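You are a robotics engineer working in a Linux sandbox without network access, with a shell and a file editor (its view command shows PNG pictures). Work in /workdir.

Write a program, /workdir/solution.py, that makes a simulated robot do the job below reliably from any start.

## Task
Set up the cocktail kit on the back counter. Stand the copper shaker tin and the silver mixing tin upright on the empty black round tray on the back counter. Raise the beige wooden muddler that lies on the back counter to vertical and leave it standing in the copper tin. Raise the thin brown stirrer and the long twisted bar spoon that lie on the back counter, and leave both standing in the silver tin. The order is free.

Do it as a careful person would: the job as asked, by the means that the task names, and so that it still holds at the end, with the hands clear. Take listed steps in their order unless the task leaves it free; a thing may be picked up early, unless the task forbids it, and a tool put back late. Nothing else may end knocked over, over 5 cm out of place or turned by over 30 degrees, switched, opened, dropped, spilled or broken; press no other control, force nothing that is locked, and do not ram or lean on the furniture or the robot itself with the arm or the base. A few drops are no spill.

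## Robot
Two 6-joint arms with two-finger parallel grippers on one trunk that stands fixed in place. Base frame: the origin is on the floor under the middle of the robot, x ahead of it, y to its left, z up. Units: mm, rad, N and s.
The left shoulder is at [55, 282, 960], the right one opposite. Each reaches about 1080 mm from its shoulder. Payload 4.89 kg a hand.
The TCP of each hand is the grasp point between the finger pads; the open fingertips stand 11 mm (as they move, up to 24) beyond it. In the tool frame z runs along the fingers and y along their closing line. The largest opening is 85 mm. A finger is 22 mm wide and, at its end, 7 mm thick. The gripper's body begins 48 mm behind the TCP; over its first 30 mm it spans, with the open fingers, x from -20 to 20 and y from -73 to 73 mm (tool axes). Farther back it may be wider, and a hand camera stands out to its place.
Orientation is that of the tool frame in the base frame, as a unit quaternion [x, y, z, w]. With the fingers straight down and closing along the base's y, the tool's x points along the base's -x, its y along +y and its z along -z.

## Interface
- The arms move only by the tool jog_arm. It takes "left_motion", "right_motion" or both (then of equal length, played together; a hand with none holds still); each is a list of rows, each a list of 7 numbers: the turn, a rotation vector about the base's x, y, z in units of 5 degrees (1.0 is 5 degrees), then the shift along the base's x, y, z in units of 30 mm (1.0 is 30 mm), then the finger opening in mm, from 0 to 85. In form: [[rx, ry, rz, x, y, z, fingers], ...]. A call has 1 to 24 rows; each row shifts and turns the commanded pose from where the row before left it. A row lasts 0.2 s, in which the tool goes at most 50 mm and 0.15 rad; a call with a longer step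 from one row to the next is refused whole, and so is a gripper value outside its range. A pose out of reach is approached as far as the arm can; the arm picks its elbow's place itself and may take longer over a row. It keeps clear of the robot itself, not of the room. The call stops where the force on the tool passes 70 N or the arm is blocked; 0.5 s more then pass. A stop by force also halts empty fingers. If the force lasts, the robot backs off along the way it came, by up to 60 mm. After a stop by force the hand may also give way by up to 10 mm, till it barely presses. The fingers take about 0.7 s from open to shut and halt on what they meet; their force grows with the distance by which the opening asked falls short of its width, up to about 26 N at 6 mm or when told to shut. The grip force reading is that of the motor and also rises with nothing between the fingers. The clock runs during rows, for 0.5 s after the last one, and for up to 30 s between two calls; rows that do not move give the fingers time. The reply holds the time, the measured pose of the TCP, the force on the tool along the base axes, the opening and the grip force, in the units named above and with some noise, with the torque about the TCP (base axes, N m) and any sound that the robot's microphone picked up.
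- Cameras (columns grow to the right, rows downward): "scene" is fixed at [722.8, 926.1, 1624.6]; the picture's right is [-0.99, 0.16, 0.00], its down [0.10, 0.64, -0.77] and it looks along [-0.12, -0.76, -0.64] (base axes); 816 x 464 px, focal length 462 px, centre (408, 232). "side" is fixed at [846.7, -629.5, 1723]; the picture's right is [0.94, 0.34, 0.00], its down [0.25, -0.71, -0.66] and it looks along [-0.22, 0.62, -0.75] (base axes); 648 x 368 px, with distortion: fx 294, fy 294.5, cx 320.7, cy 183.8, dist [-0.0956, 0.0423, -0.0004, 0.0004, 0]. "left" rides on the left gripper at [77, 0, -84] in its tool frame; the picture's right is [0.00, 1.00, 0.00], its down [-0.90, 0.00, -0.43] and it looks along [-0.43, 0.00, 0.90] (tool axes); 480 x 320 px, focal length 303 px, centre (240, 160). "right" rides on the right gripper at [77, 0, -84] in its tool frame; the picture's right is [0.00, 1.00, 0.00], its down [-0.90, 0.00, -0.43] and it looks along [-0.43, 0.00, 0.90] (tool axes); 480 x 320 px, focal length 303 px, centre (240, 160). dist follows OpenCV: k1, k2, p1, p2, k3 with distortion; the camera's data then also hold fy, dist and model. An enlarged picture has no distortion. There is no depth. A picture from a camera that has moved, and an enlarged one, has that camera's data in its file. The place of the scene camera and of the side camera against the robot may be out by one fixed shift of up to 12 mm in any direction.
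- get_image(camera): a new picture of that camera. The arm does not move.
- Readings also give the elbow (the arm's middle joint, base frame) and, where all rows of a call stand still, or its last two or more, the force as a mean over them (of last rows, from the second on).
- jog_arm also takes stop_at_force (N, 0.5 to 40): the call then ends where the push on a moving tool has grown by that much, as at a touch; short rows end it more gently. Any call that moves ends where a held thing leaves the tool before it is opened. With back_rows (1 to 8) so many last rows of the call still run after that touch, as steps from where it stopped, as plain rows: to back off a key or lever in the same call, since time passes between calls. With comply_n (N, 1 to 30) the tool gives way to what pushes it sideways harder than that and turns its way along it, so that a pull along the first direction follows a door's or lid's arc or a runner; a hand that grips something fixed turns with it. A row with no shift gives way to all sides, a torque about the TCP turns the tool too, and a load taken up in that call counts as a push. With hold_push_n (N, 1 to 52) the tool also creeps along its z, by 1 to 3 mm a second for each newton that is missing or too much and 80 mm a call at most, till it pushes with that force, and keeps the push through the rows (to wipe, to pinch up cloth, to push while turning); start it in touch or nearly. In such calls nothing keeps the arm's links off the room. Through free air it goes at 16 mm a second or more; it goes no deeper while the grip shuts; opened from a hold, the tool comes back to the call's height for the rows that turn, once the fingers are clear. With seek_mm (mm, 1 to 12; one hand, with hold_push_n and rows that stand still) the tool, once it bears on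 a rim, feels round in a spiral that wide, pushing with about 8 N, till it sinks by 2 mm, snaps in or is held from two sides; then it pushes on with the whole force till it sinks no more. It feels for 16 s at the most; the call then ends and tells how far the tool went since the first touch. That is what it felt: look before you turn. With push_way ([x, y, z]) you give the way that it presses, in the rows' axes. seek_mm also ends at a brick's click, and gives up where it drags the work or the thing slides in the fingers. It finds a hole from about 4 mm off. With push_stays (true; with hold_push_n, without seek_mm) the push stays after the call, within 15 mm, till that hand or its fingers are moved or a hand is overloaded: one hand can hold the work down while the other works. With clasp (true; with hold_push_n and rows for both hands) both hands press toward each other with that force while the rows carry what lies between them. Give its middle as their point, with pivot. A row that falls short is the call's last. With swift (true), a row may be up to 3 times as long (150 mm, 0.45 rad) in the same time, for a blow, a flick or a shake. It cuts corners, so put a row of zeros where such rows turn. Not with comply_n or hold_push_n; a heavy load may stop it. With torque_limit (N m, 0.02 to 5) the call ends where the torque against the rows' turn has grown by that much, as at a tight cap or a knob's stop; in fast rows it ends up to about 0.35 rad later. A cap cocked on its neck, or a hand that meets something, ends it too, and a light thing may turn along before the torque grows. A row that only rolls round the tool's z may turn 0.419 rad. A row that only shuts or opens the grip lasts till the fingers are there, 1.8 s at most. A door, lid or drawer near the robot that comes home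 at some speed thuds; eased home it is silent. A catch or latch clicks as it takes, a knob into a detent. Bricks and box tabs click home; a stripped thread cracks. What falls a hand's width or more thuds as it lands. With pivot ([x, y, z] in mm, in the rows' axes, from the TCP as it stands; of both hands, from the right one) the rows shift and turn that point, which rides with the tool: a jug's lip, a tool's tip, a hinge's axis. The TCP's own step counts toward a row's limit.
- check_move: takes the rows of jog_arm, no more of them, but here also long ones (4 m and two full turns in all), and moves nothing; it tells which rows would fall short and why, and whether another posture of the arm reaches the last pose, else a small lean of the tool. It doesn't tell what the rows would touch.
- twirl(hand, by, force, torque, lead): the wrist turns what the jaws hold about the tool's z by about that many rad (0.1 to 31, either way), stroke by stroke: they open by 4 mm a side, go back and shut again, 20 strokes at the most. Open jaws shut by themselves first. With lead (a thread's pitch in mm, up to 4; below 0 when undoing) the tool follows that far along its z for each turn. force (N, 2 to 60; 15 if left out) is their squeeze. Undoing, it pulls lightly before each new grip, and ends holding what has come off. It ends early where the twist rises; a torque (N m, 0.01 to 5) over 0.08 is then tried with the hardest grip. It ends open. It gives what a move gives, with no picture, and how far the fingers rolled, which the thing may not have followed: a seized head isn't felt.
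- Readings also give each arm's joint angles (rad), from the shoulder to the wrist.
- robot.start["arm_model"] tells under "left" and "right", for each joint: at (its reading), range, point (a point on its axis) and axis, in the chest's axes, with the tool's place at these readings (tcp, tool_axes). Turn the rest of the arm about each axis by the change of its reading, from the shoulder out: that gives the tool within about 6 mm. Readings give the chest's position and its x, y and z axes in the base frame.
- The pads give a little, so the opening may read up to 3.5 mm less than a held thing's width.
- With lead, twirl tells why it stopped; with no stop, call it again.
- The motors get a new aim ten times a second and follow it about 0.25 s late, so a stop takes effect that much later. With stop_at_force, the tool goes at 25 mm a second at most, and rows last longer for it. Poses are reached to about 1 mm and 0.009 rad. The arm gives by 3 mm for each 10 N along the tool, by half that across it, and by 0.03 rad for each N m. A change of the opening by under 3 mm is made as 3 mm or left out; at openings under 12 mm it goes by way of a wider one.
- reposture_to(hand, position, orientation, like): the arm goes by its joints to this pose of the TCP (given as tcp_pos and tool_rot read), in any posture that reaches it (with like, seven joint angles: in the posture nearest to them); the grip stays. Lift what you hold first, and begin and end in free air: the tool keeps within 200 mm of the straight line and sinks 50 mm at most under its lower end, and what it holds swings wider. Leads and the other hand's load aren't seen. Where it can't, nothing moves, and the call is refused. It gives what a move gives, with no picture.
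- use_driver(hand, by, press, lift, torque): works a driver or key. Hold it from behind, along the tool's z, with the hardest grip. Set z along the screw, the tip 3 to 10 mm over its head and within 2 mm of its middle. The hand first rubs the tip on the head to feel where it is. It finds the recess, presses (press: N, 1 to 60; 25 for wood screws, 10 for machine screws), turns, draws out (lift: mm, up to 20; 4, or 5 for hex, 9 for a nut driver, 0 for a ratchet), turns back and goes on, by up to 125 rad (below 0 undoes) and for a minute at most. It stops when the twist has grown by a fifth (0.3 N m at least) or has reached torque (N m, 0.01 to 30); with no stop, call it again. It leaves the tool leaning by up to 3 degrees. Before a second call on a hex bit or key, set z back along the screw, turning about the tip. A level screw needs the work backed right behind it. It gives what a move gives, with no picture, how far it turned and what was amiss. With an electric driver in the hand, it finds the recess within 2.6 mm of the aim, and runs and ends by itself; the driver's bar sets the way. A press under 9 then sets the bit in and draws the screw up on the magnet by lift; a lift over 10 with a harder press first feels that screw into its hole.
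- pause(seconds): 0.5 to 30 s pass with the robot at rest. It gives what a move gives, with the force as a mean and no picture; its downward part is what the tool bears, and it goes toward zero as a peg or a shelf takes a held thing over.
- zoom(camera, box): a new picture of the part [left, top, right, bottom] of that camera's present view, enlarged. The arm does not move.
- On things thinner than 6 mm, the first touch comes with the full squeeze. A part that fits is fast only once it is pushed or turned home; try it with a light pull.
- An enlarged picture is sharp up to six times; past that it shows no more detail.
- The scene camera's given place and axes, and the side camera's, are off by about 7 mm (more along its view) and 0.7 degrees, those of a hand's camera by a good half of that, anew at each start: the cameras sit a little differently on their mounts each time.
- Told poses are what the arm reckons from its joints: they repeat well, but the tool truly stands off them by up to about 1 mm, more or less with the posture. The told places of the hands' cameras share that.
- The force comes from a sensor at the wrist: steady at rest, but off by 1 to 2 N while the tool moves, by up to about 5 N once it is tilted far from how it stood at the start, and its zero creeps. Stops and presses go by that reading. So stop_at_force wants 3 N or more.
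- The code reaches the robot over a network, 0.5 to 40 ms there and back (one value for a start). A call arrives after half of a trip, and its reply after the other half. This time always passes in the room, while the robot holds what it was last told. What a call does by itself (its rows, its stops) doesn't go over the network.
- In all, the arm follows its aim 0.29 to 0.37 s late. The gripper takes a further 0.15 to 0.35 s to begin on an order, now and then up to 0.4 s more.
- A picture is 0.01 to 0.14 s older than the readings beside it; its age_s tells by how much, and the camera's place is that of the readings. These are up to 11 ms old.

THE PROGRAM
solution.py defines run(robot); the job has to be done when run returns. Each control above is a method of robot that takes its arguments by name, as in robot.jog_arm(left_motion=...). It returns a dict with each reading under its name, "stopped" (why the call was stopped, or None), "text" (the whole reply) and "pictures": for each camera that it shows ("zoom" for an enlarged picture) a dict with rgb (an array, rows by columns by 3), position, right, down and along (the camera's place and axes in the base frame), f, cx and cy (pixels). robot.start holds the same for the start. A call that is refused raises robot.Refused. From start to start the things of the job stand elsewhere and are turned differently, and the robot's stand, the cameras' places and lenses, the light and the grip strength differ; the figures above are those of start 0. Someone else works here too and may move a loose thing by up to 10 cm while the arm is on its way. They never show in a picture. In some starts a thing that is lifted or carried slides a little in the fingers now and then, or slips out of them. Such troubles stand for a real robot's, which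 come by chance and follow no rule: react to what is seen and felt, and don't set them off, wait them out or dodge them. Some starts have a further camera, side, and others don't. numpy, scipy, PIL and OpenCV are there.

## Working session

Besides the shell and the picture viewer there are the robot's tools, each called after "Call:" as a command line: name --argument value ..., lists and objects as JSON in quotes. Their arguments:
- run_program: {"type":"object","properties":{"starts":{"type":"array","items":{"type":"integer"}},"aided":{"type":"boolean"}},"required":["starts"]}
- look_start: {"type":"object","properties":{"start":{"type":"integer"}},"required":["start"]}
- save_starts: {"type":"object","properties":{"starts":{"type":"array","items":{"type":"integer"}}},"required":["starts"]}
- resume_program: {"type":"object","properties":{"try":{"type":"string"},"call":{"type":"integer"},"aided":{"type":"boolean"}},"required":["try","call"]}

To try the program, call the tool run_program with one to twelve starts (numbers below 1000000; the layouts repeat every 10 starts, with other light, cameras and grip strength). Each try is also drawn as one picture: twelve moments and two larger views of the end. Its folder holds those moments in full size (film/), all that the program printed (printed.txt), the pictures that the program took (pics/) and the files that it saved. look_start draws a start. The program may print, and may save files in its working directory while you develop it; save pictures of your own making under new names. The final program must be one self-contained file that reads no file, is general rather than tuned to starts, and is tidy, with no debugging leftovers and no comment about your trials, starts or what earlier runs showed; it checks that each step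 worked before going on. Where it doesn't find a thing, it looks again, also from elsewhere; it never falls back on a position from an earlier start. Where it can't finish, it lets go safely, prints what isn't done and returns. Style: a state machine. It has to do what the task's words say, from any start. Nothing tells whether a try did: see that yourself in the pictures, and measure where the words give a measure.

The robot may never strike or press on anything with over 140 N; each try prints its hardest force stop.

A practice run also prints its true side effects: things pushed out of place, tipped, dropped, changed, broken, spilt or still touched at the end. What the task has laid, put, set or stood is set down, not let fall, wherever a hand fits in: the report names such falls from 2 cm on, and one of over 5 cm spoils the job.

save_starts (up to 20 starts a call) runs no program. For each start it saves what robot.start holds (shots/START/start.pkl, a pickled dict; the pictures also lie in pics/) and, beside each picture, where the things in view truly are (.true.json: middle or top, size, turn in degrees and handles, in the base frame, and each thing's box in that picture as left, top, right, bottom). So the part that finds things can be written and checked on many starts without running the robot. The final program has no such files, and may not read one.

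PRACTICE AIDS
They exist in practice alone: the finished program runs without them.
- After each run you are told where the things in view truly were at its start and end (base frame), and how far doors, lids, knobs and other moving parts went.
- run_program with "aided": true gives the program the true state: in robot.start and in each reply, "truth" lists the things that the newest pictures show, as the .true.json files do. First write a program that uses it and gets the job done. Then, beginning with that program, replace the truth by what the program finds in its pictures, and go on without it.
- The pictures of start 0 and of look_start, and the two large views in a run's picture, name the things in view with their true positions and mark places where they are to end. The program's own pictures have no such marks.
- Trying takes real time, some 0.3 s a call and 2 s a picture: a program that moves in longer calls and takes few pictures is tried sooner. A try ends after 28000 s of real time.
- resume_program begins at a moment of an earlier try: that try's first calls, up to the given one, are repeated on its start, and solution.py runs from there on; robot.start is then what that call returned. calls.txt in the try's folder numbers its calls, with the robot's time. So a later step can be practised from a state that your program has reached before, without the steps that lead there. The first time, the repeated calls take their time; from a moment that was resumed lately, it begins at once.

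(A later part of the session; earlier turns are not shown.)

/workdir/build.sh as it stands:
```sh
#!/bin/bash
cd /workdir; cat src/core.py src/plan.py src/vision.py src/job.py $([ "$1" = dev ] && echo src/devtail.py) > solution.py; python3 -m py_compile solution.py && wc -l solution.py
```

```bash
cd /workdir; sed -n 1,330p src/job.py
```

```text
# ---------------------------------------------------------------- errands

def carrying(held, axis, tool_way):
    """The tool's rotation that lays the held body along axis, with the fingers pointing most nearly along tool_way."""
    return frame(axis, tool_way) @ frame(held.axis, (-0.01, 0, 1)).T


def tray_spot(room, name):
    """Where a tin belongs on the tray."""
    return np.r_[room.tray + TINS[name].spot, COUNTER_Z + TRAY_FLOOR]


class Errand:
    """Taking one thing somewhere with one arm, while the other arm keeps to its post."""

    last_look = 40.0    # how far from the grip the thing is looked at for the last time

    def __init__(self, arm, name):
        self.arm, self.name, self.room = arm, name, arm.room
        self.body = self.room.bodies[name]
        self.post = self.choose_post()
        self.grip, self.way_out = self.choose_grip()
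        self.goal = None

    def choose_post(self):
        return self.arm.other.home

    def free(self, pose, way, held=None, skip=()):
        """The least free room on the straight way from pose."""
        return self.arm.clearance(glide(pose.shifted(way), pose), self.opening, held, (self.name, *skip),
                                  self.post).min()

    def look_again(self):
        self.body = self.room.bodies[self.name] = find_again(self.arm.look(), self.body, self.room)

    def approach(self):
        """Brings the hand close to the grip, and makes sure by two looks that the thing is there."""
        arm = self.arm
        arm.other.travel(self.post)
        for _ in range(3):
            hover = self.grip.shifted(90 * self.way_out)
            arm.opening = OPEN if arm.clearance(stay(hover), OPEN)[0] > 10 else self.opening
            arm.travel(hover)
            self.look_again()
            self.grip, self.way_out = self.choose_grip()
            if np.linalg.norm(self.grip.p + 90 * self.way_out - hover.p) < 15:
                break
        arm.opening = self.opening
        arm.travel(self.grip.shifted(self.last_look * self.way_out), 25, room_wanted=8)
        if self.has_moved(find_again(arm.look(), self.body, self.room)):
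            raise Failed(f"the {self.name} has been moved")

    def take(self, least, most, held):
        if not least < self.arm.gap < most:
            raise Failed(f"the fingers did not get hold of the {self.name}")
        self.arm.held = held
        del self.room.bodies[self.name]

    def let_go(self):
        arm = self.arm
        self.body = self.room.bodies[self.name] = arm.held.moved(arm.pose.to_base)
        arm.held = None
        arm.fingers(self.opening)

    def withdraw(self, distance=90.0):
        """Backs the hand off the thing, as far as there is room."""
        arm = self.arm
        path = glide(arm.pose, arm.pose.shifted(distance * self.way_out))
        free = arm.clearance(path, arm.opening, skip=(self.name, "counter", "tray"))
        last = np.argmax(np.r_[free < min(free[0], 5) - 2, True]) - 1
        arm.slide(path[0][last] - arm.pose.p)

    def abandon(self):
        """Puts down whatever is still held, as near as can be, and gets the hand clear."""
        arm = self.arm
        if arm.held is not None and arm.gap > EMPTY_GAP:
            self.put_down()
        arm.held = None
        if EMPTY_GAP < arm.gap < self.opening - 4:
            arm.fingers(self.opening)
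        self.withdraw()


class PlaceTin(Errand):
    """Stands a tin on the tray. It is pinched by its wall at the rim, whether it stands or lies."""

    opening, last_look, carry_height = 36.0, 52.0, 62.0

    def choose_grip(self):
        tin, shape = self.body, TINS[self.name]
        natural = level(0.3 if self.arm.side == "right" else -0.3)

        def options():
            for out in CIRCLE[:-1:2] @ frame(tin.axis, natural + 0.01 * UP).T:
                wall = unit(-tin.axis - shape.taper * out)
                for ahead in (np.cross(tin.axis, out), np.cross(out, tin.axis)):
                    for pitch in np.radians([75, 65, 55, 45]):
                        R = frame(wall * math.sin(pitch) + ahead * math.cos(pitch), wall)
                        grip = Pose(tin.head + out * (shape.mouth - 1.5) + wall * 16 - R[:, 2] * 6, R)
                        yield (12 * (1 - ahead @ (natural if tin.standing else -UP)) + 10 * abs(pitch - 1.2)
                               + 0.5 * out[1], (grip, -wall))

        def clearance(option):
            grip, way_out = option
            held = tin.moved(grip.to_local)
            goal = self.standing_at(tray_spot(self.room, self.name), natural, held)
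            return min(self.free(grip, 90 * way_out, skip=("counter",)), self.free(goal, 60 * UP),
                       4 * self.free(grip, 0 * UP))

        return choose(options(), clearance, 8, 35, f"to grip the {self.name}")

    @staticmethod
    def standing_at(spot, ahead, held):
        R = carrying(held, UP, ahead)
        return Pose(spot - R @ held.foot, R)

    def choose_goal(self, spots):
        """The hand's pose that stands the held tin on one of the spots, the earlier the better."""
        held, ahead = self.arm.held, azimuth(self.arm.pose.R[:, 2]) if self.body.standing else 0.0
        options = [(0.5 * rank + 10 * abs(swing), self.standing_at(spot, level(ahead + swing), held))
                   for rank, spot in enumerate(spots) for swing in np.arange(-5, 6) * 0.25]
        self.goal = choose(options, lambda goal: self.free(goal, 70 * UP, held, ("counter", "tray")), 4, 25,
                           f"to stand the {self.name}")

    def has_moved(self, tin):
        return np.linalg.norm(tin.head - self.body.head) > 7

    def grasp(self):
        arm = self.arm
        if arm.feel(self.grip.p - arm.pose.p, slowly=0):
            raise Failed(f"the fingers met something before they were around the wall of the {self.name}")
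        arm.fingers(0)
        self.take(2.5, 16, self.body.moved(arm.pose.to_local))

    def look_at_held(self):
        """Measures where the tin hangs now; gives the view and how far the tin has slid since it was gripped."""
        arm, view, gripped = self.arm, self.arm.look(), self.body.moved(self.grip.to_local)
        sighting = find_held_tin(view, gripped.moved(arm.pose.to_base), arm.pose)
        if sighting.score > TIN_SEEN:
            arm.held = sighting.body.moved(arm.pose.to_local)
        return view, float((gripped.head - arm.held.head) @ gripped.axis)

    def carry(self):
        arm = self.arm
        arm.slide(self.carry_height * UP, 12)
        self.way_out = UP
        if self.look_at_held()[1] > 10:
            raise Failed(f"the {self.name} has slid in the fingers")
        for _ in range(3):
            self.choose_goal([tray_spot(self.room, self.name)])
            arm.travel(self.goal.shifted((self.carry_height - TRAY_FLOOR) * UP), 25, room_wanted=15)
            view, _ = self.look_at_held()
            tray = find_tray([view.without([arm.held.moved(arm.pose.to_base), *self.room.others()])], self.room)
            if tray is None or np.linalg.norm(tray - self.room.tray) < 15:
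                return self.choose_goal([tray_spot(self.room, self.name)])
            self.room.tray = tray
        raise Failed("the tray does not stay where it is")

    def set_down(self):
        arm = self.arm
        arm.travel(self.goal.shifted((arm.pose.p[2] - self.goal.p[2]) * UP), 15, room_wanted=8)
        for _ in range(3):
            touched = arm.feel(self.goal.p - 12 * UP - arm.pose.p, slowly=24)
            if touched and arm.pose.p[2] - self.goal.p[2] < 5:
                return self.let_go()
            self.look_at_held()
            tin = arm.held.moved(arm.pose.to_base)
            height = tin.foot[2] - self.room.floor(tin.foot[None, :2])[0]
            if touched and height < 5:
                return self.let_go()
            self.goal = arm.pose.shifted(-height * UP)
        raise Failed(f"the {self.name} finds no footing")

    def put_down(self):
        here = self.arm.held.moved(self.arm.pose.to_base).middle
        places = self.room.places(20, here, 250)
        from_tray = np.linalg.norm(places - self.room.tray, axis=1)
        places = places[(places[:, 0] > self.room.front + 45) & ((from_tray < 85) | (from_tray > TRAY_RADIUS + 45))]
        places = places[np.argsort(np.linalg.norm(places - here[:2], axis=1))[:60]]
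        self.choose_goal(np.c_[places, self.room.floor(places)])
        self.arm.travel(self.goal.shifted(35 * UP), 20, room_wanted=8)
        self.set_down()

    def check(self):
        self.withdraw()
        self.look_again()
        if not on_tray(self.room, self.name):
            raise Failed(f"the {self.name} does not stand on the tray")


class LayAside(Errand):
    """Lays a stick or a fallen tin on a free part of the counter, where it can then be gripped properly."""

    @property
    def girth(self):
        return 2 * TINS[self.name].radius(45) if self.name in TINS else 2 * STICKS[self.name].radius

    @property
    def opening(self):
        return min(self.girth + (22 if self.girth < 10 else 26), OPEN)

    def holds(self):
        """The ways to grip the thing from above: drawback, distance from its foot, the camera's side, pitch."""
        length = np.linalg.norm(self.body.head - self.body.foot)
        stations = np.arange(45, 46 if self.name in TINS else length - 10, 15)
        return [(0.05 * abs(station - 0.45 * length) + 0.2 * (90 - pitch), station, way, pitch)
                for station in stations for way in (0, math.pi) for pitch in (90, 80, 65)]

    def choose_grip(self):
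        def options():
            for drawback, station, way, pitch in self.holds():
                point = self.body.foot + station * self.body.axis
                point[2] += 11 * math.cos(math.radians(pitch)) - (self.girth / 2 if self.name in STICKS else 18)
                for yaw in (0, 0.12, -0.12):
                    R = pointing(azimuth(self.body.axis) + way + yaw, math.radians(pitch))
                    yield drawback + 25 * abs(yaw), Pose(point - R[:, 2] * fingertip(self.opening), R)

        def clearance(grip):
            return self.free(grip, 90 * UP, skip=("counter", "tray"))

        return choose(options(), clearance, 5, 15, f"to grip the {self.name}"), UP

    def has_moved(self, body):
        along = (body.foot - self.body.foot) @ self.body.axis
        across = np.cross(self.body.axis, UP) @ (body.foot - self.body.foot
                                                 + body.axis * ((self.grip.p - body.foot) @ body.axis))
        return abs(along) > 15 or abs(across) > 6

    def grasp(self):
        arm = self.arm
        touched = arm.feel(self.grip.p - 3 * UP - arm.pose.p, slowly=10)
        if arm.pose.p[2] - self.grip.p[2] > 7:
            raise Failed(f"the fingers met something before they were around the {self.name}")
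        if self.girth < 10:
            for opening in (18, 14, 10, 6):
                arm.fingers(opening)
        elif touched:
            arm.slide((fingertip(self.girth) - fingertip(self.opening)) * UP)
        arm.fingers(0)
        lying = self.body.moved(arm.pose.to_local)
        axis, reach = unit(lying.axis * [1, 0, 1]), -lying.foot @ lying.axis
        foot = (lying.foot + reach * lying.axis) * [1, 0, 1] - reach * axis
        self.take(max(0.6 * self.girth, EMPTY_GAP), self.girth + 8,
                  Body(self.name, foot, foot + axis * np.linalg.norm(lying.head - lying.foot)))

    def choose_goal(self, places, headings):
        """The hand's pose that lays the held thing on one of the places, the earlier the better."""
        held, options = self.arm.held, []
        slope = TINS[self.name].taper if self.name in TINS else 0.0
        for rank, place in enumerate(places):
            for heading in headings:
                R = carrying(held, level(heading) + slope * UP, -UP)
                foot = np.r_[place, COUNTER_Z + (held.radii[0] if slope else self.girth / 2)]
                options.append((0.5 * rank, Pose(foot - (R @ (held.middle - held.foot)) * [1, 1, 0] - R @ held.foot, R)))
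        self.goal = choose(options, lambda goal: self.free(goal, 50 * UP, held, ("counter",)), 10, 50,
                           f"to lay the {self.name} down")
        self.arm.travel(self.goal.shifted(45 * UP), 25, room_wanted=15)

    def free_places(self):
        """Places along the middle of the counter that the left arm reaches well, the nearest first."""
        places = grid((self.room.front + 110, self.room.front + 171, 30), (self.room.tray[1] + 280, 600, 30))
        return places[np.argsort(np.linalg.norm(places - self.arm.pose.p[:2], axis=1))]

    def carry(self):
        self.arm.slide(50 * UP, 10)
        self.choose_goal(self.free_places(), (math.pi, 2.5, -2.5) if self.name in TINS else (1.7, -1.7))

    def set_down(self):
        if not self.arm.feel(self.goal.p - 8 * UP - self.arm.pose.p, slowly=18):
            raise Failed(f"the counter was not felt under the {self.name}")
        self.way_out = UP
        self.let_go()

    def put_down(self):
        LayAside.choose_goal(self, self.free_places(), (1.7, -1.7, 1.3, -1.3))
        LayAside.set_down(self)

    def check(self):
        self.withdraw()
        self.look_again()


class StandStick(LayAside):
    """Raises a stick by its upper end and stands it in its tin, while the other hand's camera watches."""

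    over_rim = 55.0    # how high over the rim the stick's foot is brought

    @property
    def tin(self):
        return self.room.bodies[STICKS[self.name].tin]

    def choose_post(self):
        watcher = self.arm.other
        options = [(17 * abs(heading - 1.4) + 0.08 * (230 - height) + 0.03 * (distance - 280),
                    watching(self.tin.head + 50 * UP, heading, distance, height))
                   for heading in (1.57, 1.4, 1.22, 1.05) for height in (230, 200, 170, 140) for distance in (280, 320)]
        return choose(options, lambda post: watcher.clearance(stay(post), OPEN, beside=self.arm.home)[0], 10, 25,
                      "to watch the tin")

    def holds(self):
        shape = STICKS[self.name]
        return [(0.4 * (90 - pitch), shape.length - shape.overhang, 0, pitch) for pitch in (90, 80)]

    def find_tin_again(self):
        """Looks at the tin from the post; gives the view."""
        view = self.arm.other.look()
        self.room.bodies[self.tin.name] = find_again(view, self.tin, Room(self.room.front, self.room.tray))
        return view

    def reserve(self, goal):
        """How far under goal the hand can go, shut or open, before it comes near the rim; up to 15 mm."""
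        drops = np.arange(-40.0, 16.0)
        hand = np.vstack([hand_spheres(self.girth), hand_spheres(self.opening)])
        free = (self.tin.distance(goal.to_base(hand[:, :3]) - drops[:, None, None] * UP) - hand[:, 3]).min(1)
        return drops[np.argmax(np.r_[free < 3, True]) - 1] if free[0] >= 3 else drops[0]

    def choose_entry(self):
        """The hand's pose at which the held stick reaches the floor of the tin; a thin one leans away a little."""
        held, tin, thin = self.arm.held, self.tin, STICKS[self.name].thin
        inside = [body for body in self.room.others(tin.name) if body.name in STICKS and body.standing]
        options = []
        for heading, lean, aside in grid((-1.25, 0.3, 0.15), (0, 0.36 if thin else 0.01, 0.07), (-13, 14, 13)):
            R = carrying(held, UP + lean * level(heading), level(heading))
            foot = tin.foot + TIN_FLOOR * UP + turn(UP, heading) @ [-70 * lean, aside, 0]
            crowding = sum(max(20 - body.distance(np.linspace(foot, foot + 160 * UP, 17)).min(), 0) for body in inside)
            options.append((10 * abs(heading + 0.5) + 20 * abs(lean - 0.14 * thin) + 0.3 * abs(aside) + crowding,
                            Pose(foot - R @ held.foot, R)))
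```

```bash
cd /workdir; sed -n '331,$p' src/job.py; cat src/devtail.py
```

```text
        def clearance(goal):
            return min(self.free(goal, self.rise * UP, skip=(tin.name, "tray")), 30 + 1.2 * min(self.reserve(goal), 0))

        self.goal = choose(options, clearance, 4, 30, f"to put the {self.name} into the {tin.name}")

    @property
    def rise(self):
        return TINS[self.tin.name].height + self.over_rim

    def carry(self):
        arm = self.arm
        arm.slide(40 * UP, 10)
        self.choose_entry()
        foot = np.r_[self.room.front + 140, self.room.tray[1] + TRAY_RADIUS + 130, self.tin.foot[2] + self.rise]
        arm.travel(Pose(foot - self.goal.R @ arm.held.foot, self.goal.R), 30)
        for _ in range(4):
            arm.travel(self.goal.shifted(self.rise * UP), 30)
            view = self.find_tin_again()
            sighting = find_held_stick(view, arm.held.moved(arm.pose.to_base), arm.pose)
            if sighting.score > STICK_SEEN_HELD:
                arm.held = sighting.body.moved(arm.pose.to_local)
            self.choose_entry()
            if np.linalg.norm((arm.pose.to_base(arm.held.foot) - self.goal.to_base(arm.held.foot))[:2]) < 10:
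                return
        raise Failed(f"the {self.name} does not line up with the {self.tin.name}")

    def set_down(self):
        arm = self.arm
        arm.travel(self.goal.shifted(self.rise * UP), 20)
        end, sideways = self.goal.p - self.reserve(self.goal) * UP, self.goal.R[:, 1]
        for aside in (6, -6, None):
            touched = arm.feel((end[2] - arm.pose.p[2]) * UP, slowly=30 + self.reserve(self.goal))
            height = arm.pose.p[2] - self.goal.p[2]
            if not touched or height < 12 or aside is None:
                break
            arm.slide(15 * UP)
            arm.slide(((self.goal.p - arm.pose.p) @ sideways + aside) * sideways)
        if height > STICKS[self.name].overhang + 12:
            arm.slide((self.rise - height) * UP)
            raise Failed(f"the {self.name} does not go down into the {self.tin.name}")
        self.way_out = unit(-self.goal.R[:, 2] * [1, 1, 0] + max(-self.goal.R[2, 2], 0.15) * UP)
        self.let_go()

    def check(self):
        self.withdraw(130)
        sighting = find_stick_in_tin(self.find_tin_again(), self.name, self.tin)
        if sighting.score < STICK_SEEN_STANDING:
            raise Failed(f"the {self.name} is not seen in the {self.tin.name}")
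        self.room.bodies[self.name] = sighting.body


# ---------------------------------------------------------------- the job

def on_tray(room, name):
    tin = room.bodies.get(name)
    return (tin is not None and room.tray is not None and tin.standing
            and np.linalg.norm(tin.foot[:2] - room.tray) < TRAY_FLAT - TINS[name].foot - 5)


class State(Enum):
    ORIENT = auto()
    SURVEY = auto()
    CHOOSE = auto()
    APPROACH = auto()
    GRASP = auto()
    CARRY = auto()
    SET_DOWN = auto()
    CHECK = auto()
    RECOVER = auto()
    FINISH = auto()


class Job:
    """The state machine. Each state is a method that gives the next state; one that fails leads to RECOVER."""

    TRIES = 8

    def __init__(self, robot):
        self.link, self.room = Link(robot), Room()
        self.left, self.right = Arm("left", self.link, self.room), Arm("right", self.link, self.room)
        self.left.other, self.right.other = self.right, self.left
        self.errand = None
        self.tries = Counter()
        self.set_down_well = set()    # things whose last grip ended with setting them down where they belong
        self.surveyed = False         # nothing has been touched since the last survey

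    def run(self):
        state = State.ORIENT
        while state is not None:
            try:
                state = getattr(self, state.name.lower())()
            except Failed as failure:
                print(f"{state.name}: {failure}")
                state = State.RECOVER if self.errand else State.FINISH

    def lookouts(self):
        """Views over the counter, one after the other: four that cover it, then more from other sides."""
        front = self.room.front
        poses = [(self.left, self.left.home), (self.right, self.right.home),
                 (self.left, overlooking(front - 20, 170)), (self.right, overlooking(front - 20, -20)),
                 (self.right, overlooking(front + 70, -300, 0.7)), (self.left, overlooking(front + 70, 60, -0.7)),
                 (self.left, overlooking(front + 70, 330)), (self.left, overlooking(front + 30, 640, 0.3))]
        for arm, pose in poses:
            try:
                arm.opening = arm.other.opening = OPEN
                arm.other.travel(arm.other.home)
                arm.travel(pose)
            except Failed as failure:
                print(f"SURVEY: {failure}")
            yield arm.look()

    def orient(self):
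        views = [arm.view(self.link.robot.start["pictures"][arm.side]) for arm in (self.left, self.right)]
        more = self.lookouts()
        while (front := find_front(views)) is None:
            views = [next(more, None)]
            if views[0] is None:
                raise Failed("the counter is not found")
        self.room.front = front
        return State.SURVEY

    def survey(self):
        views = []
        for view in self.lookouts():
            views.append(view)
            if len(views) >= 4 and len(views) % 2 == 0:
                self.locate(views)
                if len(self.room.bodies) == len(TINS) + len(STICKS):
                    break
        self.surveyed = True
        return State.CHOOSE

    def locate(self, views):
        """Finds the tray and the things anew."""
        room = self.room
        tray = find_tray([view.without(room.others(*STICKS)) for view in views], room)
        room.tray, room.bodies = room.tray if tray is None else tray, {}
        if room.tray is None:
            return
        for name in TINS:
            if (tin := find_tin([view.without(room.others()) for view in views], name, room)) is not None:
                room.bodies[name] = tin
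        for name in ("muddler", "bar spoon", "stirrer"):
            stick = find_stick_on_counter(views, name, room)
            if stick is None and self.tries[name] and on_tray(room, STICKS[name].tin):
                sighting = max((find_stick_in_tin(view, name, room.bodies[STICKS[name].tin]) for view in views),
                               key=lambda sighting: sighting.score)
                stick = sighting.body if sighting.score > STICK_SEEN_STANDING else None
            if stick is not None:
                room.bodies[name] = stick

    def is_done(self, name):
        if name in TINS:
            return on_tray(self.room, name) and name in self.set_down_well
        return name in self.room.bodies and self.room.bodies[name].standing and on_tray(self.room, STICKS[name].tin)

    def choose(self):
        for name in (*TINS, *STICKS):
            if self.is_done(name) or name not in self.room.bodies or self.tries[name] >= self.TRIES:
                continue
            if name in TINS:
                ways = [(PlaceTin, self.right), (PlaceTin, self.left)]
            elif self.is_done(STICKS[name].tin):
                ways = [(StandStick, self.left)]
            else:
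                continue
            if not self.room.bodies[name].standing:
                ways += [(LayAside, self.left), (LayAside, self.right)]
            for kind, arm in ways:
                try:
                    self.errand = kind(arm, name)
                except Failed:
                    continue
                self.tries[name] += 1
                self.surveyed = False
                return State.APPROACH
        return State.FINISH if self.surveyed else State.SURVEY

    def approach(self):
        self.errand.approach()
        return State.GRASP

    def grasp(self):
        self.set_down_well.discard(self.errand.name)
        self.errand.grasp()
        return State.CARRY

    def carry(self):
        self.errand.carry()
        return State.SET_DOWN

    def set_down(self):
        self.errand.set_down()
        self.set_down_well.add(self.errand.name)
        return State.CHECK

    def check(self):
        self.errand.check()
        self.errand = None
        return State.CHOOSE

    def recover(self):
        errand, self.errand = self.errand, None
        errand.abandon()
        return State.SURVEY

    def finish(self):
        for arm in (self.left, self.right):
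            try:
                if arm.held is not None:
                    arm.feel(-400 * UP, slowly=0)
                    arm.held = None
                    arm.fingers(min(arm.gap + 25, OPEN))
                arm.travel(arm.home.shifted([-60, 0, 0]))
            except Failed as failure:
                print(f"FINISH: {failure}")
        undone = [name for name in (*TINS, *STICKS) if not self.is_done(name)]
        print(f"Not done: {', '.join(undone)}." if undone else "The cocktail kit is set up.")


def run(robot):
    Job(robot).run()


# ---- DEV ONLY
import pickle, time, traceback
_LOG = open('log.txt', 'w'); _DATA = []
def _log(*a): print(*a, file=_LOG, flush=True)
def _b(b): return None if b is None else f"{b.name[:3]} {b.foot.round().astype(int).tolist()}->{b.head.round().astype(int).tolist()}"
_jog = Link.jog
def jog(self, side, rows, **o):
    s = _jog(self, side, rows, **o); r = self.readings
    _log('  %.1f' % r['clock'], side[0], len(rows), 'feel' if o else '', r[side + '_tcp_pos'], 'F', r[side + '_force'], 'gap', r[side + '_finger_gap'], (s or '')[:90], r.get('sound') or '', 'HEARD ' + r['text'][r['text'].find('ound'):][:120] if 'ound' in r['text'] else '')
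    return s
Link.jog = jog
_view = Arm.view
def view(self, picture):
    j = _JOB[0]
    _DATA.append(dict(state=_JOB[1], cam=self.side, pic=picture, err=self.camera_error, cur=j.errand and j.errand.name, front=self.room.front, tray=self.room.tray,
                      bodies={n: (b.foot, b.head) for n, b in self.room.bodies.items()}, held={a.side: (a.held.name, a.held.foot, a.held.head) for a in (self, self.other) if a.held},
                      readings={k: v for k, v in self.link.readings.items() if k.startswith(('left_', 'right_', 'clock'))}))
    _log('  pic', len(_DATA) - 1, self.side)
    return _view(self, picture)
Arm.view = view
def _wrap(name):
    f = globals()[name]
    def g(*a, **k):
        t = time.time(); r = f(*a, **k)
        if isinstance(r, Sighting): _log('     ', name, '%.2f/%.1f' % (r.score, r.seen), _b(r.body), '%.1fs' % (time.time() - t))
        else: _log('     ', name, _b(r) if isinstance(r, Body) else r)
        return r
    globals()[name] = g
for _n in ('find_front', 'find_tray', 'find_standing_tin', 'find_fallen_tin', 'find_held_tin', 'find_lying_stick', 'find_held_stick', 'find_stick_in_tin', 'find_stick_on_counter', 'find_again'): _wrap(_n)
_JOB = [None, None]
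def _state(s):
    f = getattr(Job, s.name.lower())
    def g(self):
        _JOB[:] = self, s.name
        _log('==', s.name, self.errand and (type(self.errand).__name__, self.errand.name, self.errand.arm.side))
        try: return f(self)
        except Failed as e: _log('FAILED', e); raise
    setattr(Job, s.name.lower(), g)
for _s in State: _state(_s)
def run(robot):
    try: Job(robot).run()
    finally: pickle.dump(_DATA, open('data.pkl', 'wb'))
```

```bash
cd /workdir; ./build.sh; cat ev.py mock2.py t9.py t10.py; ls runs; ls runs/008_start16; ls shots | head -30
```

```text
1511 solution.py
import sys,glob,time,dev
from dev import *
for f in ('core','plan','vision'): exec(open(f'/workdir/src/{f}.py').read())
FR={0:600,1:500,2:550,3:500,4:550,5:550,6:550,7:500,8:550,9:500}
def ownblock(d):
    r=d['readings']; s=d['cam']
    P=Pose(np.array(r[s+'_tcp_pos']),Rotation.from_quat(r[s+'_tool_rot']).as_matrix())
    h=finger_spheres(r[s+'_finger_gap'])
    return np.c_[P.to_base(h[:,:3]),h[:,3]+2.5]
def view(d): 
    v=View(d['pic'],ownblock(d)); v.rgb=d['pic']['rgb']; return v
def showfield(v,s=0):
    f=v.edges(s); a=np.arctan2(f[...,1],f[...,0]); m=np.hypot(f[...,0],f[...,1])
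    im=cv2.cvtColor(np.dstack([(a/np.pi*90)%180,np.full_like(a,200),np.clip(m*255,0,255)]).astype(np.uint8),cv2.COLOR_HSV2RGB)
    im[v.clear==0]=(gam(v.rgb)[v.clear==0]*np.array([1,0.6,0.6])).astype(np.uint8); return im
def hpose(r,s): return Pose(np.array(r[s+'_tcp_pos']),Rotation.from_quat(r[s+'_tool_rot']).as_matrix())
_C={}
def cal(s):
    if s not in _C:
        S=load(s); _C[s]={sd:camera_error(View(S['pictures'][sd]),hpose(S,sd),S[sd+'_finger_gap']) for sd in ('left','right')}
    return _C[s]
def cview(d,s):
    p=dict(d['pic']); p['position']=p['position']+hpose(d['readings'],d['cam']).R@cal(s)[d['cam']]
    v=View(p,ownblock(d)); v.rgb=p['rgb']; v.pic=p; return v
def startviews(s):
    S=load(s); return [cview(dict(pic=S['pictures'][sd],readings=S,cam=sd),s) for sd in ('left','right')]
def tbody(t,n):
    c=np.array(t['centre']); a=UP*TINS[n].height/2 if n in TINS else -level(np.radians(t['yaw']))*STICKS[n].length/2
    return Body(n,c-a,c+a)
def err(b,t):
    d=b.middle-t.middle; return (round(float(d@t.axis),1),round(float(d@np.cross(UP,t.axis)),1),round(math.degrees((azimuth(b.axis)-azimuth(t.axis)+math.pi)%math.tau-math.pi),1))
def allblock(d):
    r=d['readings']; o='left' if d['cam']=='right' else 'right'; h=hand_spheres(r[o+'_finger_gap']); P=hpose(r,o)
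    return np.vstack([ownblock(d),np.c_[P.to_base(h[:,:3]),h[:,3]+3]])
def cview2(d,s):
    p=dict(d['pic']); p['position']=p['position']+hpose(d['readings'],d['cam']).R@cal(s)[d['cam']]
    v=View(p,allblock(d)); v.rgb=p['rgb']; v.pic=p; return v
def draw(v,b,col=(255,0,0),im=None):
    if im is None: im=gam(v.rgb); im[v.clear==0]=im[v.clear==0]//4*3
    for p in (b.foot,b.head): cv2.circle(im,tuple(v.project(p).round().astype(int).tolist()),4,col,1)
    for p in np.linspace(b.foot,b.head,12): cv2.circle(im,tuple(v.project(p).round().astype(int).tolist()),0,col,1)
    return im
def drawtin(v,b,im=None,col=(0,255,0)):
    if im is None: im=gam(v.rgb)
    ring=(frame(b.axis,(0.6,0.7,0.4))[:,:2]@CIRCLE[:,:2].T).T
    for e,r in zip((b.foot,b.head),b.radii):
        for p in v.project(e+ring*r): cv2.circle(im,tuple(np.clip(p,-99,999).round().astype(int).tolist()),1,col,-1)
    return im
exec(open('/workdir/src/job.py').read())
def rec(d):
    """View, room and held bodies of a dev-build record"""
    r=d['readings']; s=d['cam']; p=dict(d['pic']); p['position']=p['position']+hpose(r,s).R@d['err']
    v=View(p,allblock(d)); v.rgb=p['rgb']; v.pic=p
    room=Room(d['front'],d['tray'],{n:Body(n,*b) for n,b in d['bodies'].items()})
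    v.room=room; v.held={sd:Body(*b).moved(hpose(r,sd).to_base) for sd,b in d['held'].items()}; v.hand={sd:hpose(r,sd) for sd in ('left','right')}
    return v
def pics(run,idx,name='a',cols=3,sc=1.0):
    D=data(run); ims=[]
    for i in idx:
        v=rec(D[i]); im=gam(v.rgb)
        for b in [*v.room.bodies.values(),*v.held.values()]: (drawtin(v,b,im) if b.name in TINS else draw(v,b,im=im))
        ims.append(im)
    mont(name,ims,cols,[f"{i} {D[i]['state']} {D[i]['cur']}" for i in idx],sc)
# kinematic stand-in with perfect sight: checks the planning and the state machine
import sys,time,dev
exec(''.join(open(f'/workdir/src/{f}.py').read() for f in ('core','plan','vision','job')))
FR={0:600,1:500,2:550,3:500,4:550,5:550,6:550,7:500,8:550,9:500}
NAMES={'copper shaker tin':'copper tin','mixing tin':'silver tin','muddler':'muddler','drink stirrer':'stirrer','bar spoon':'bar spoon'}
def tbody(t,n):
    c=np.array(t['centre']); a=UP*TINS[n].height/2 if n in TINS else -level(np.radians(t['yaw']))*STICKS[n].length/2
    return Body(n,c-a,c+a)
class W: pass
class Mock:
    class Refused(Exception): pass
    def __init__(s,k,edit=None):
        s.start=dev.load(k); T={**dev.truth(k%10),**dev.truth(k%10+10)}
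        s.r={k:v for k,v in s.start.items() if k not in('pictures','arm_model')}
        s.room=W.room=Room(FR[k%10],np.array(T['medium round tray']['centre'][:2]),{NAMES[n]:tbody(t,NAMES[n]) for n,t in T.items() if n in NAMES})
        if edit: edit(s.room)
        s.held={}; s.calls=0; s.pics=0; s.worst=99; s.events=[]; W.m=s
    def pose(s,h): return Pose(np.array(s.r[h+'_tcp_pos']),Rotation.from_quat(s.r[h+'_tool_rot']).as_matrix())
    def low(s,h):
        P=s.pose(h); g=s.r[h+'_finger_gap']; pts=[P.to_base([x,0,fingertip(g)]) for x in (-11,11)]
        z=min(p[2]-s.room.floor(p[None,:2])[0] for p in pts if p[0]>s.room.front) if max(p[0] for p in pts)>s.room.front else 99
        if h in s.held:
            b=s.held[h].moved(P.to_base); f=s.room.floor(b.foot[None,:2])[0]
            if b.standing: z=min(z,b.foot[2]-f-(3 if b.name in STICKS else 0))
            else: z=min(z,b.foot[2]-f-(b.radii[0] if b.name in TINS else STICKS[b.name].radius))
        return z
    def jog_arm(s,stop_at_force=None,**k):
        s.calls+=1; s.r['stopped']=None
        for h in('left','right'):
            for r in k.get(h+'_motion') or []:
                assert len(k[h+'_motion'])<=24 and np.linalg.norm(r[3:6])*30<=50 and np.radians(np.linalg.norm(r[:3])*5)<=0.15,r
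                s.r[h+'_tcp_pos']=(np.array(s.r[h+'_tcp_pos'])+np.array(r[3:6])*30).round(2).tolist()
                s.r[h+'_tool_rot']=(Rotation.from_rotvec(np.radians(r[:3])*5)*Rotation.from_quat(s.r[h+'_tool_rot'])).as_quat().tolist()
                s.r['clock']+=0.2; P=s.pose(h)
                if h in s.held:
                    n=s.held[h].name; b=s.room.bodies[n]=s.held[h].moved(P.to_base)
                    if r[6]>s.r[h+'_finger_gap']+1:
                        z=s.low(h); del s.held[h]; s.events.append(f'{n[:3]}@{z:.0f}')
                        s.room.bodies[n]=b.moved(lambda p:p-z*UP); s.r[h+'_finger_gap']=r[6]
                else:
                    s.r[h+'_finger_gap']=r[6]
                    if r[6]==0:
                        for n,b in s.room.bodies.items():
                            if b.distance(P.to_base([0,0,12])[None])[0]<12:
                                s.held[h]=b.moved(P.to_local); s.r[h+'_finger_gap']=(7 if abs(b.axis@P.R[:,2])>0.6 else 68) if n in TINS else 2*STICKS[n].radius
                arm=getattr(W.job,h); q,m,c,rad=arm.spheres(stay(P),s.r[h+'_finger_gap'])
                f=(s.room.distance(c,('counter','tray',W.job.errand.name if W.job.errand else '',*[b.name for b in s.held.values()]))-rad).min()
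                s.worst=min(s.worst,f); assert m[0]>0,('limit',h,P.p)
                if stop_at_force and r[5]<0 and s.low(h)<0:
                    s.r[h+'_tcp_pos'][2]-=s.low(h); s.r['stopped']='force'; break
        s.r['clock']+=0.5
        return dict(s.r)
    def get_image(s,camera): s.pics+=1; return dict(pictures={camera:None})
class View:
    def __init__(s,*a): pass
    def without(s,*a): return s
Arm.view=lambda s,p:View()
camera_error=lambda *a:np.zeros(3)
find_front=lambda v:W.room.front
find_tray=lambda v,r:W.room.tray
find_tin=lambda v,n,r:W.room.bodies[n]
find_again=lambda v,b,r:W.room.bodies[b.name]
find_held_tin=find_held_stick=lambda v,b,h:Sighting(W.room.bodies[b.name],1)
find_stick_on_counter=lambda v,n,r:None if W.room.bodies[n].standing else W.room.bodies[n]
find_stick_in_tin=lambda v,n,t:Sighting(W.room.bodies[n],1.0*W.room.bodies[n].standing)
def trial(k,edit=None):
    t=time.time(); m=Mock(k,edit); W.job=j=Job(m); errs=[]
    for K in (PlaceTin,LayAside): pass
    j.run(); print(f'   start {k}: clock {m.r["clock"]:.0f} calls {m.calls} pics {m.pics} worst {m.worst:.0f} real {time.time()-t:.0f}',*m.events)
if __name__=='__main__':
    for k in sys.argv[1:]: trial(int(k))
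from ev import *
import glob,re
def cases(runs):
    for run in runs:
        D=data(run); inside=set()
        for i,d in enumerate(D):
            if d['state']=='CHECK' and d['cur'] in STICKS and d['bodies'][d['cur']][1][2]>1000: inside.add(d['cur'])
            if d['tray'] is None or d['state'] not in('CHECK','SURVEY','CARRY') or (d['state']!='SURVEY' and d['cur'] in TINS): continue
            if run.endswith('008_start16') and i>28: continue
            v=None
            for n in STICKS:
                t=STICKS[n].tin
                if t not in d['bodies'] or abs(d['bodies'][t][0][2]-905)>1 or (d['state']!='SURVEY' and (STICKS[d['cur']].tin!=t or d['state']=='CARRY')): continue
                v=v or rec(d); tin=v.room.bodies[t]
                if np.linalg.norm(v.eye[:2]-tin.head[:2])>420: continue
                yield run,i,d,v,n,tin,n in inside
if __name__=='__main__':
    R={}; ims=[];lab=[]
    for run,i,d,v,n,tin,true in cases([r[5:] for r in sorted(glob.glob(sys.argv[1]))]):
        r=find_stick_in_tin(v,n,tin)
        k='watch' if d['state']=='CHECK' else 'home' if v.eye[1]<-200 else 'mid'
        R.setdefault((n,k,true),[]).append(round(r.score,2))
        if (true and r.score<0.45 and k!='mid') or (not true and r.score>0.35):
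            im=draw(v,r.body); c=v.project(tin.head).astype(int); x,y=np.clip(c[0]-80,0,320),np.clip(c[1]-70,0,160)
            ims.append(cv2.resize(im[y:y+160,x:x+160],None,fx=1.5,fy=1.5)); lab.append(f"{run[-2:]} {i} {n[:3]} {true} {r.score:.2f}")
    for k in sorted(R): print(k,sorted(R[k]))
    if ims: mont('a',ims[:35],7,lab)
from ev import *
import glob
# colour of true tins in every view, and unmasked standing search over survey sets
def warm(views,tin,lo=0):
    points = np.linspace(tin.foot+lo*tin.axis, tin.head, 12)[:, None] + 15 * CIRCLE[::8]
    w, c = np.sum([view.sample(np.dstack([view.warmth * view.clear, view.clear]), points) for view in views], axis=(0, 1, 2))
    return w/(c+1)
R={}
for run in sorted(glob.glob('runs/008_*')):
    D=data(run[5:])
    for i,d in enumerate(D):
        if run.endswith('16') and i>28: break
        if d['state'] in('APPROACH','CHECK','CARRY') and d['cur']:
            n=d['cur'] if d['cur'] in TINS else STICKS[d['cur']].tin
            if d['cur'] in STICKS and d['cam']=='left': continue
            v=rec(d); b=v.room.bodies.get(n) or v.held.get('right')
            R.setdefault((n,d['state'],d['cur'] in TINS),[]).append(round(float(warm([v],b)),2))
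        if d['state']=='SURVEY' and D[i-1]['state']!='SURVEY' and d['tray'] is not None:
            V=[rec(x) for x in D[i:i+4]]
            for n in TINS:
                if n in V[0].room.bodies: R.setdefault((n,'survey',0),[]).append(round(float(warm(V,V[0].room.bodies[n])),2))
for k in sorted(R): print(k,min(R[k]),np.median(R[k]),max(R[k]))
D=data('008_start16'); V=[rec(x) for x in D[29:33]]; room=V[0].room
for n in TINS:
    r=find_standing_tin(V,n,room,room.places(6)); print(n,r.score,r.body,warm(V,r.body))
002_start0
003_start0
004_start0
005_start0
006_start1
006_start10
006_start2
006_start3
006_start4
006_start5
006_start6
006_start7
006_start8
006_start9
007_start10
007_start2
007_start7
007_start8
008_start11
008_start12
008_start13
008_start14
008_start15
008_start16
008_start17
008_start18
008_start19
008_start20
009_start11
009_start12
009_start13
009_start14
009_start19
009_start20
calls.txt
data.pkl
film
film.png
log.txt
pics
printed.txt
solution.py
0
1
10
11
12
13
14
15
16
17
18
19
2
3
4
5
6
7
8
9
```

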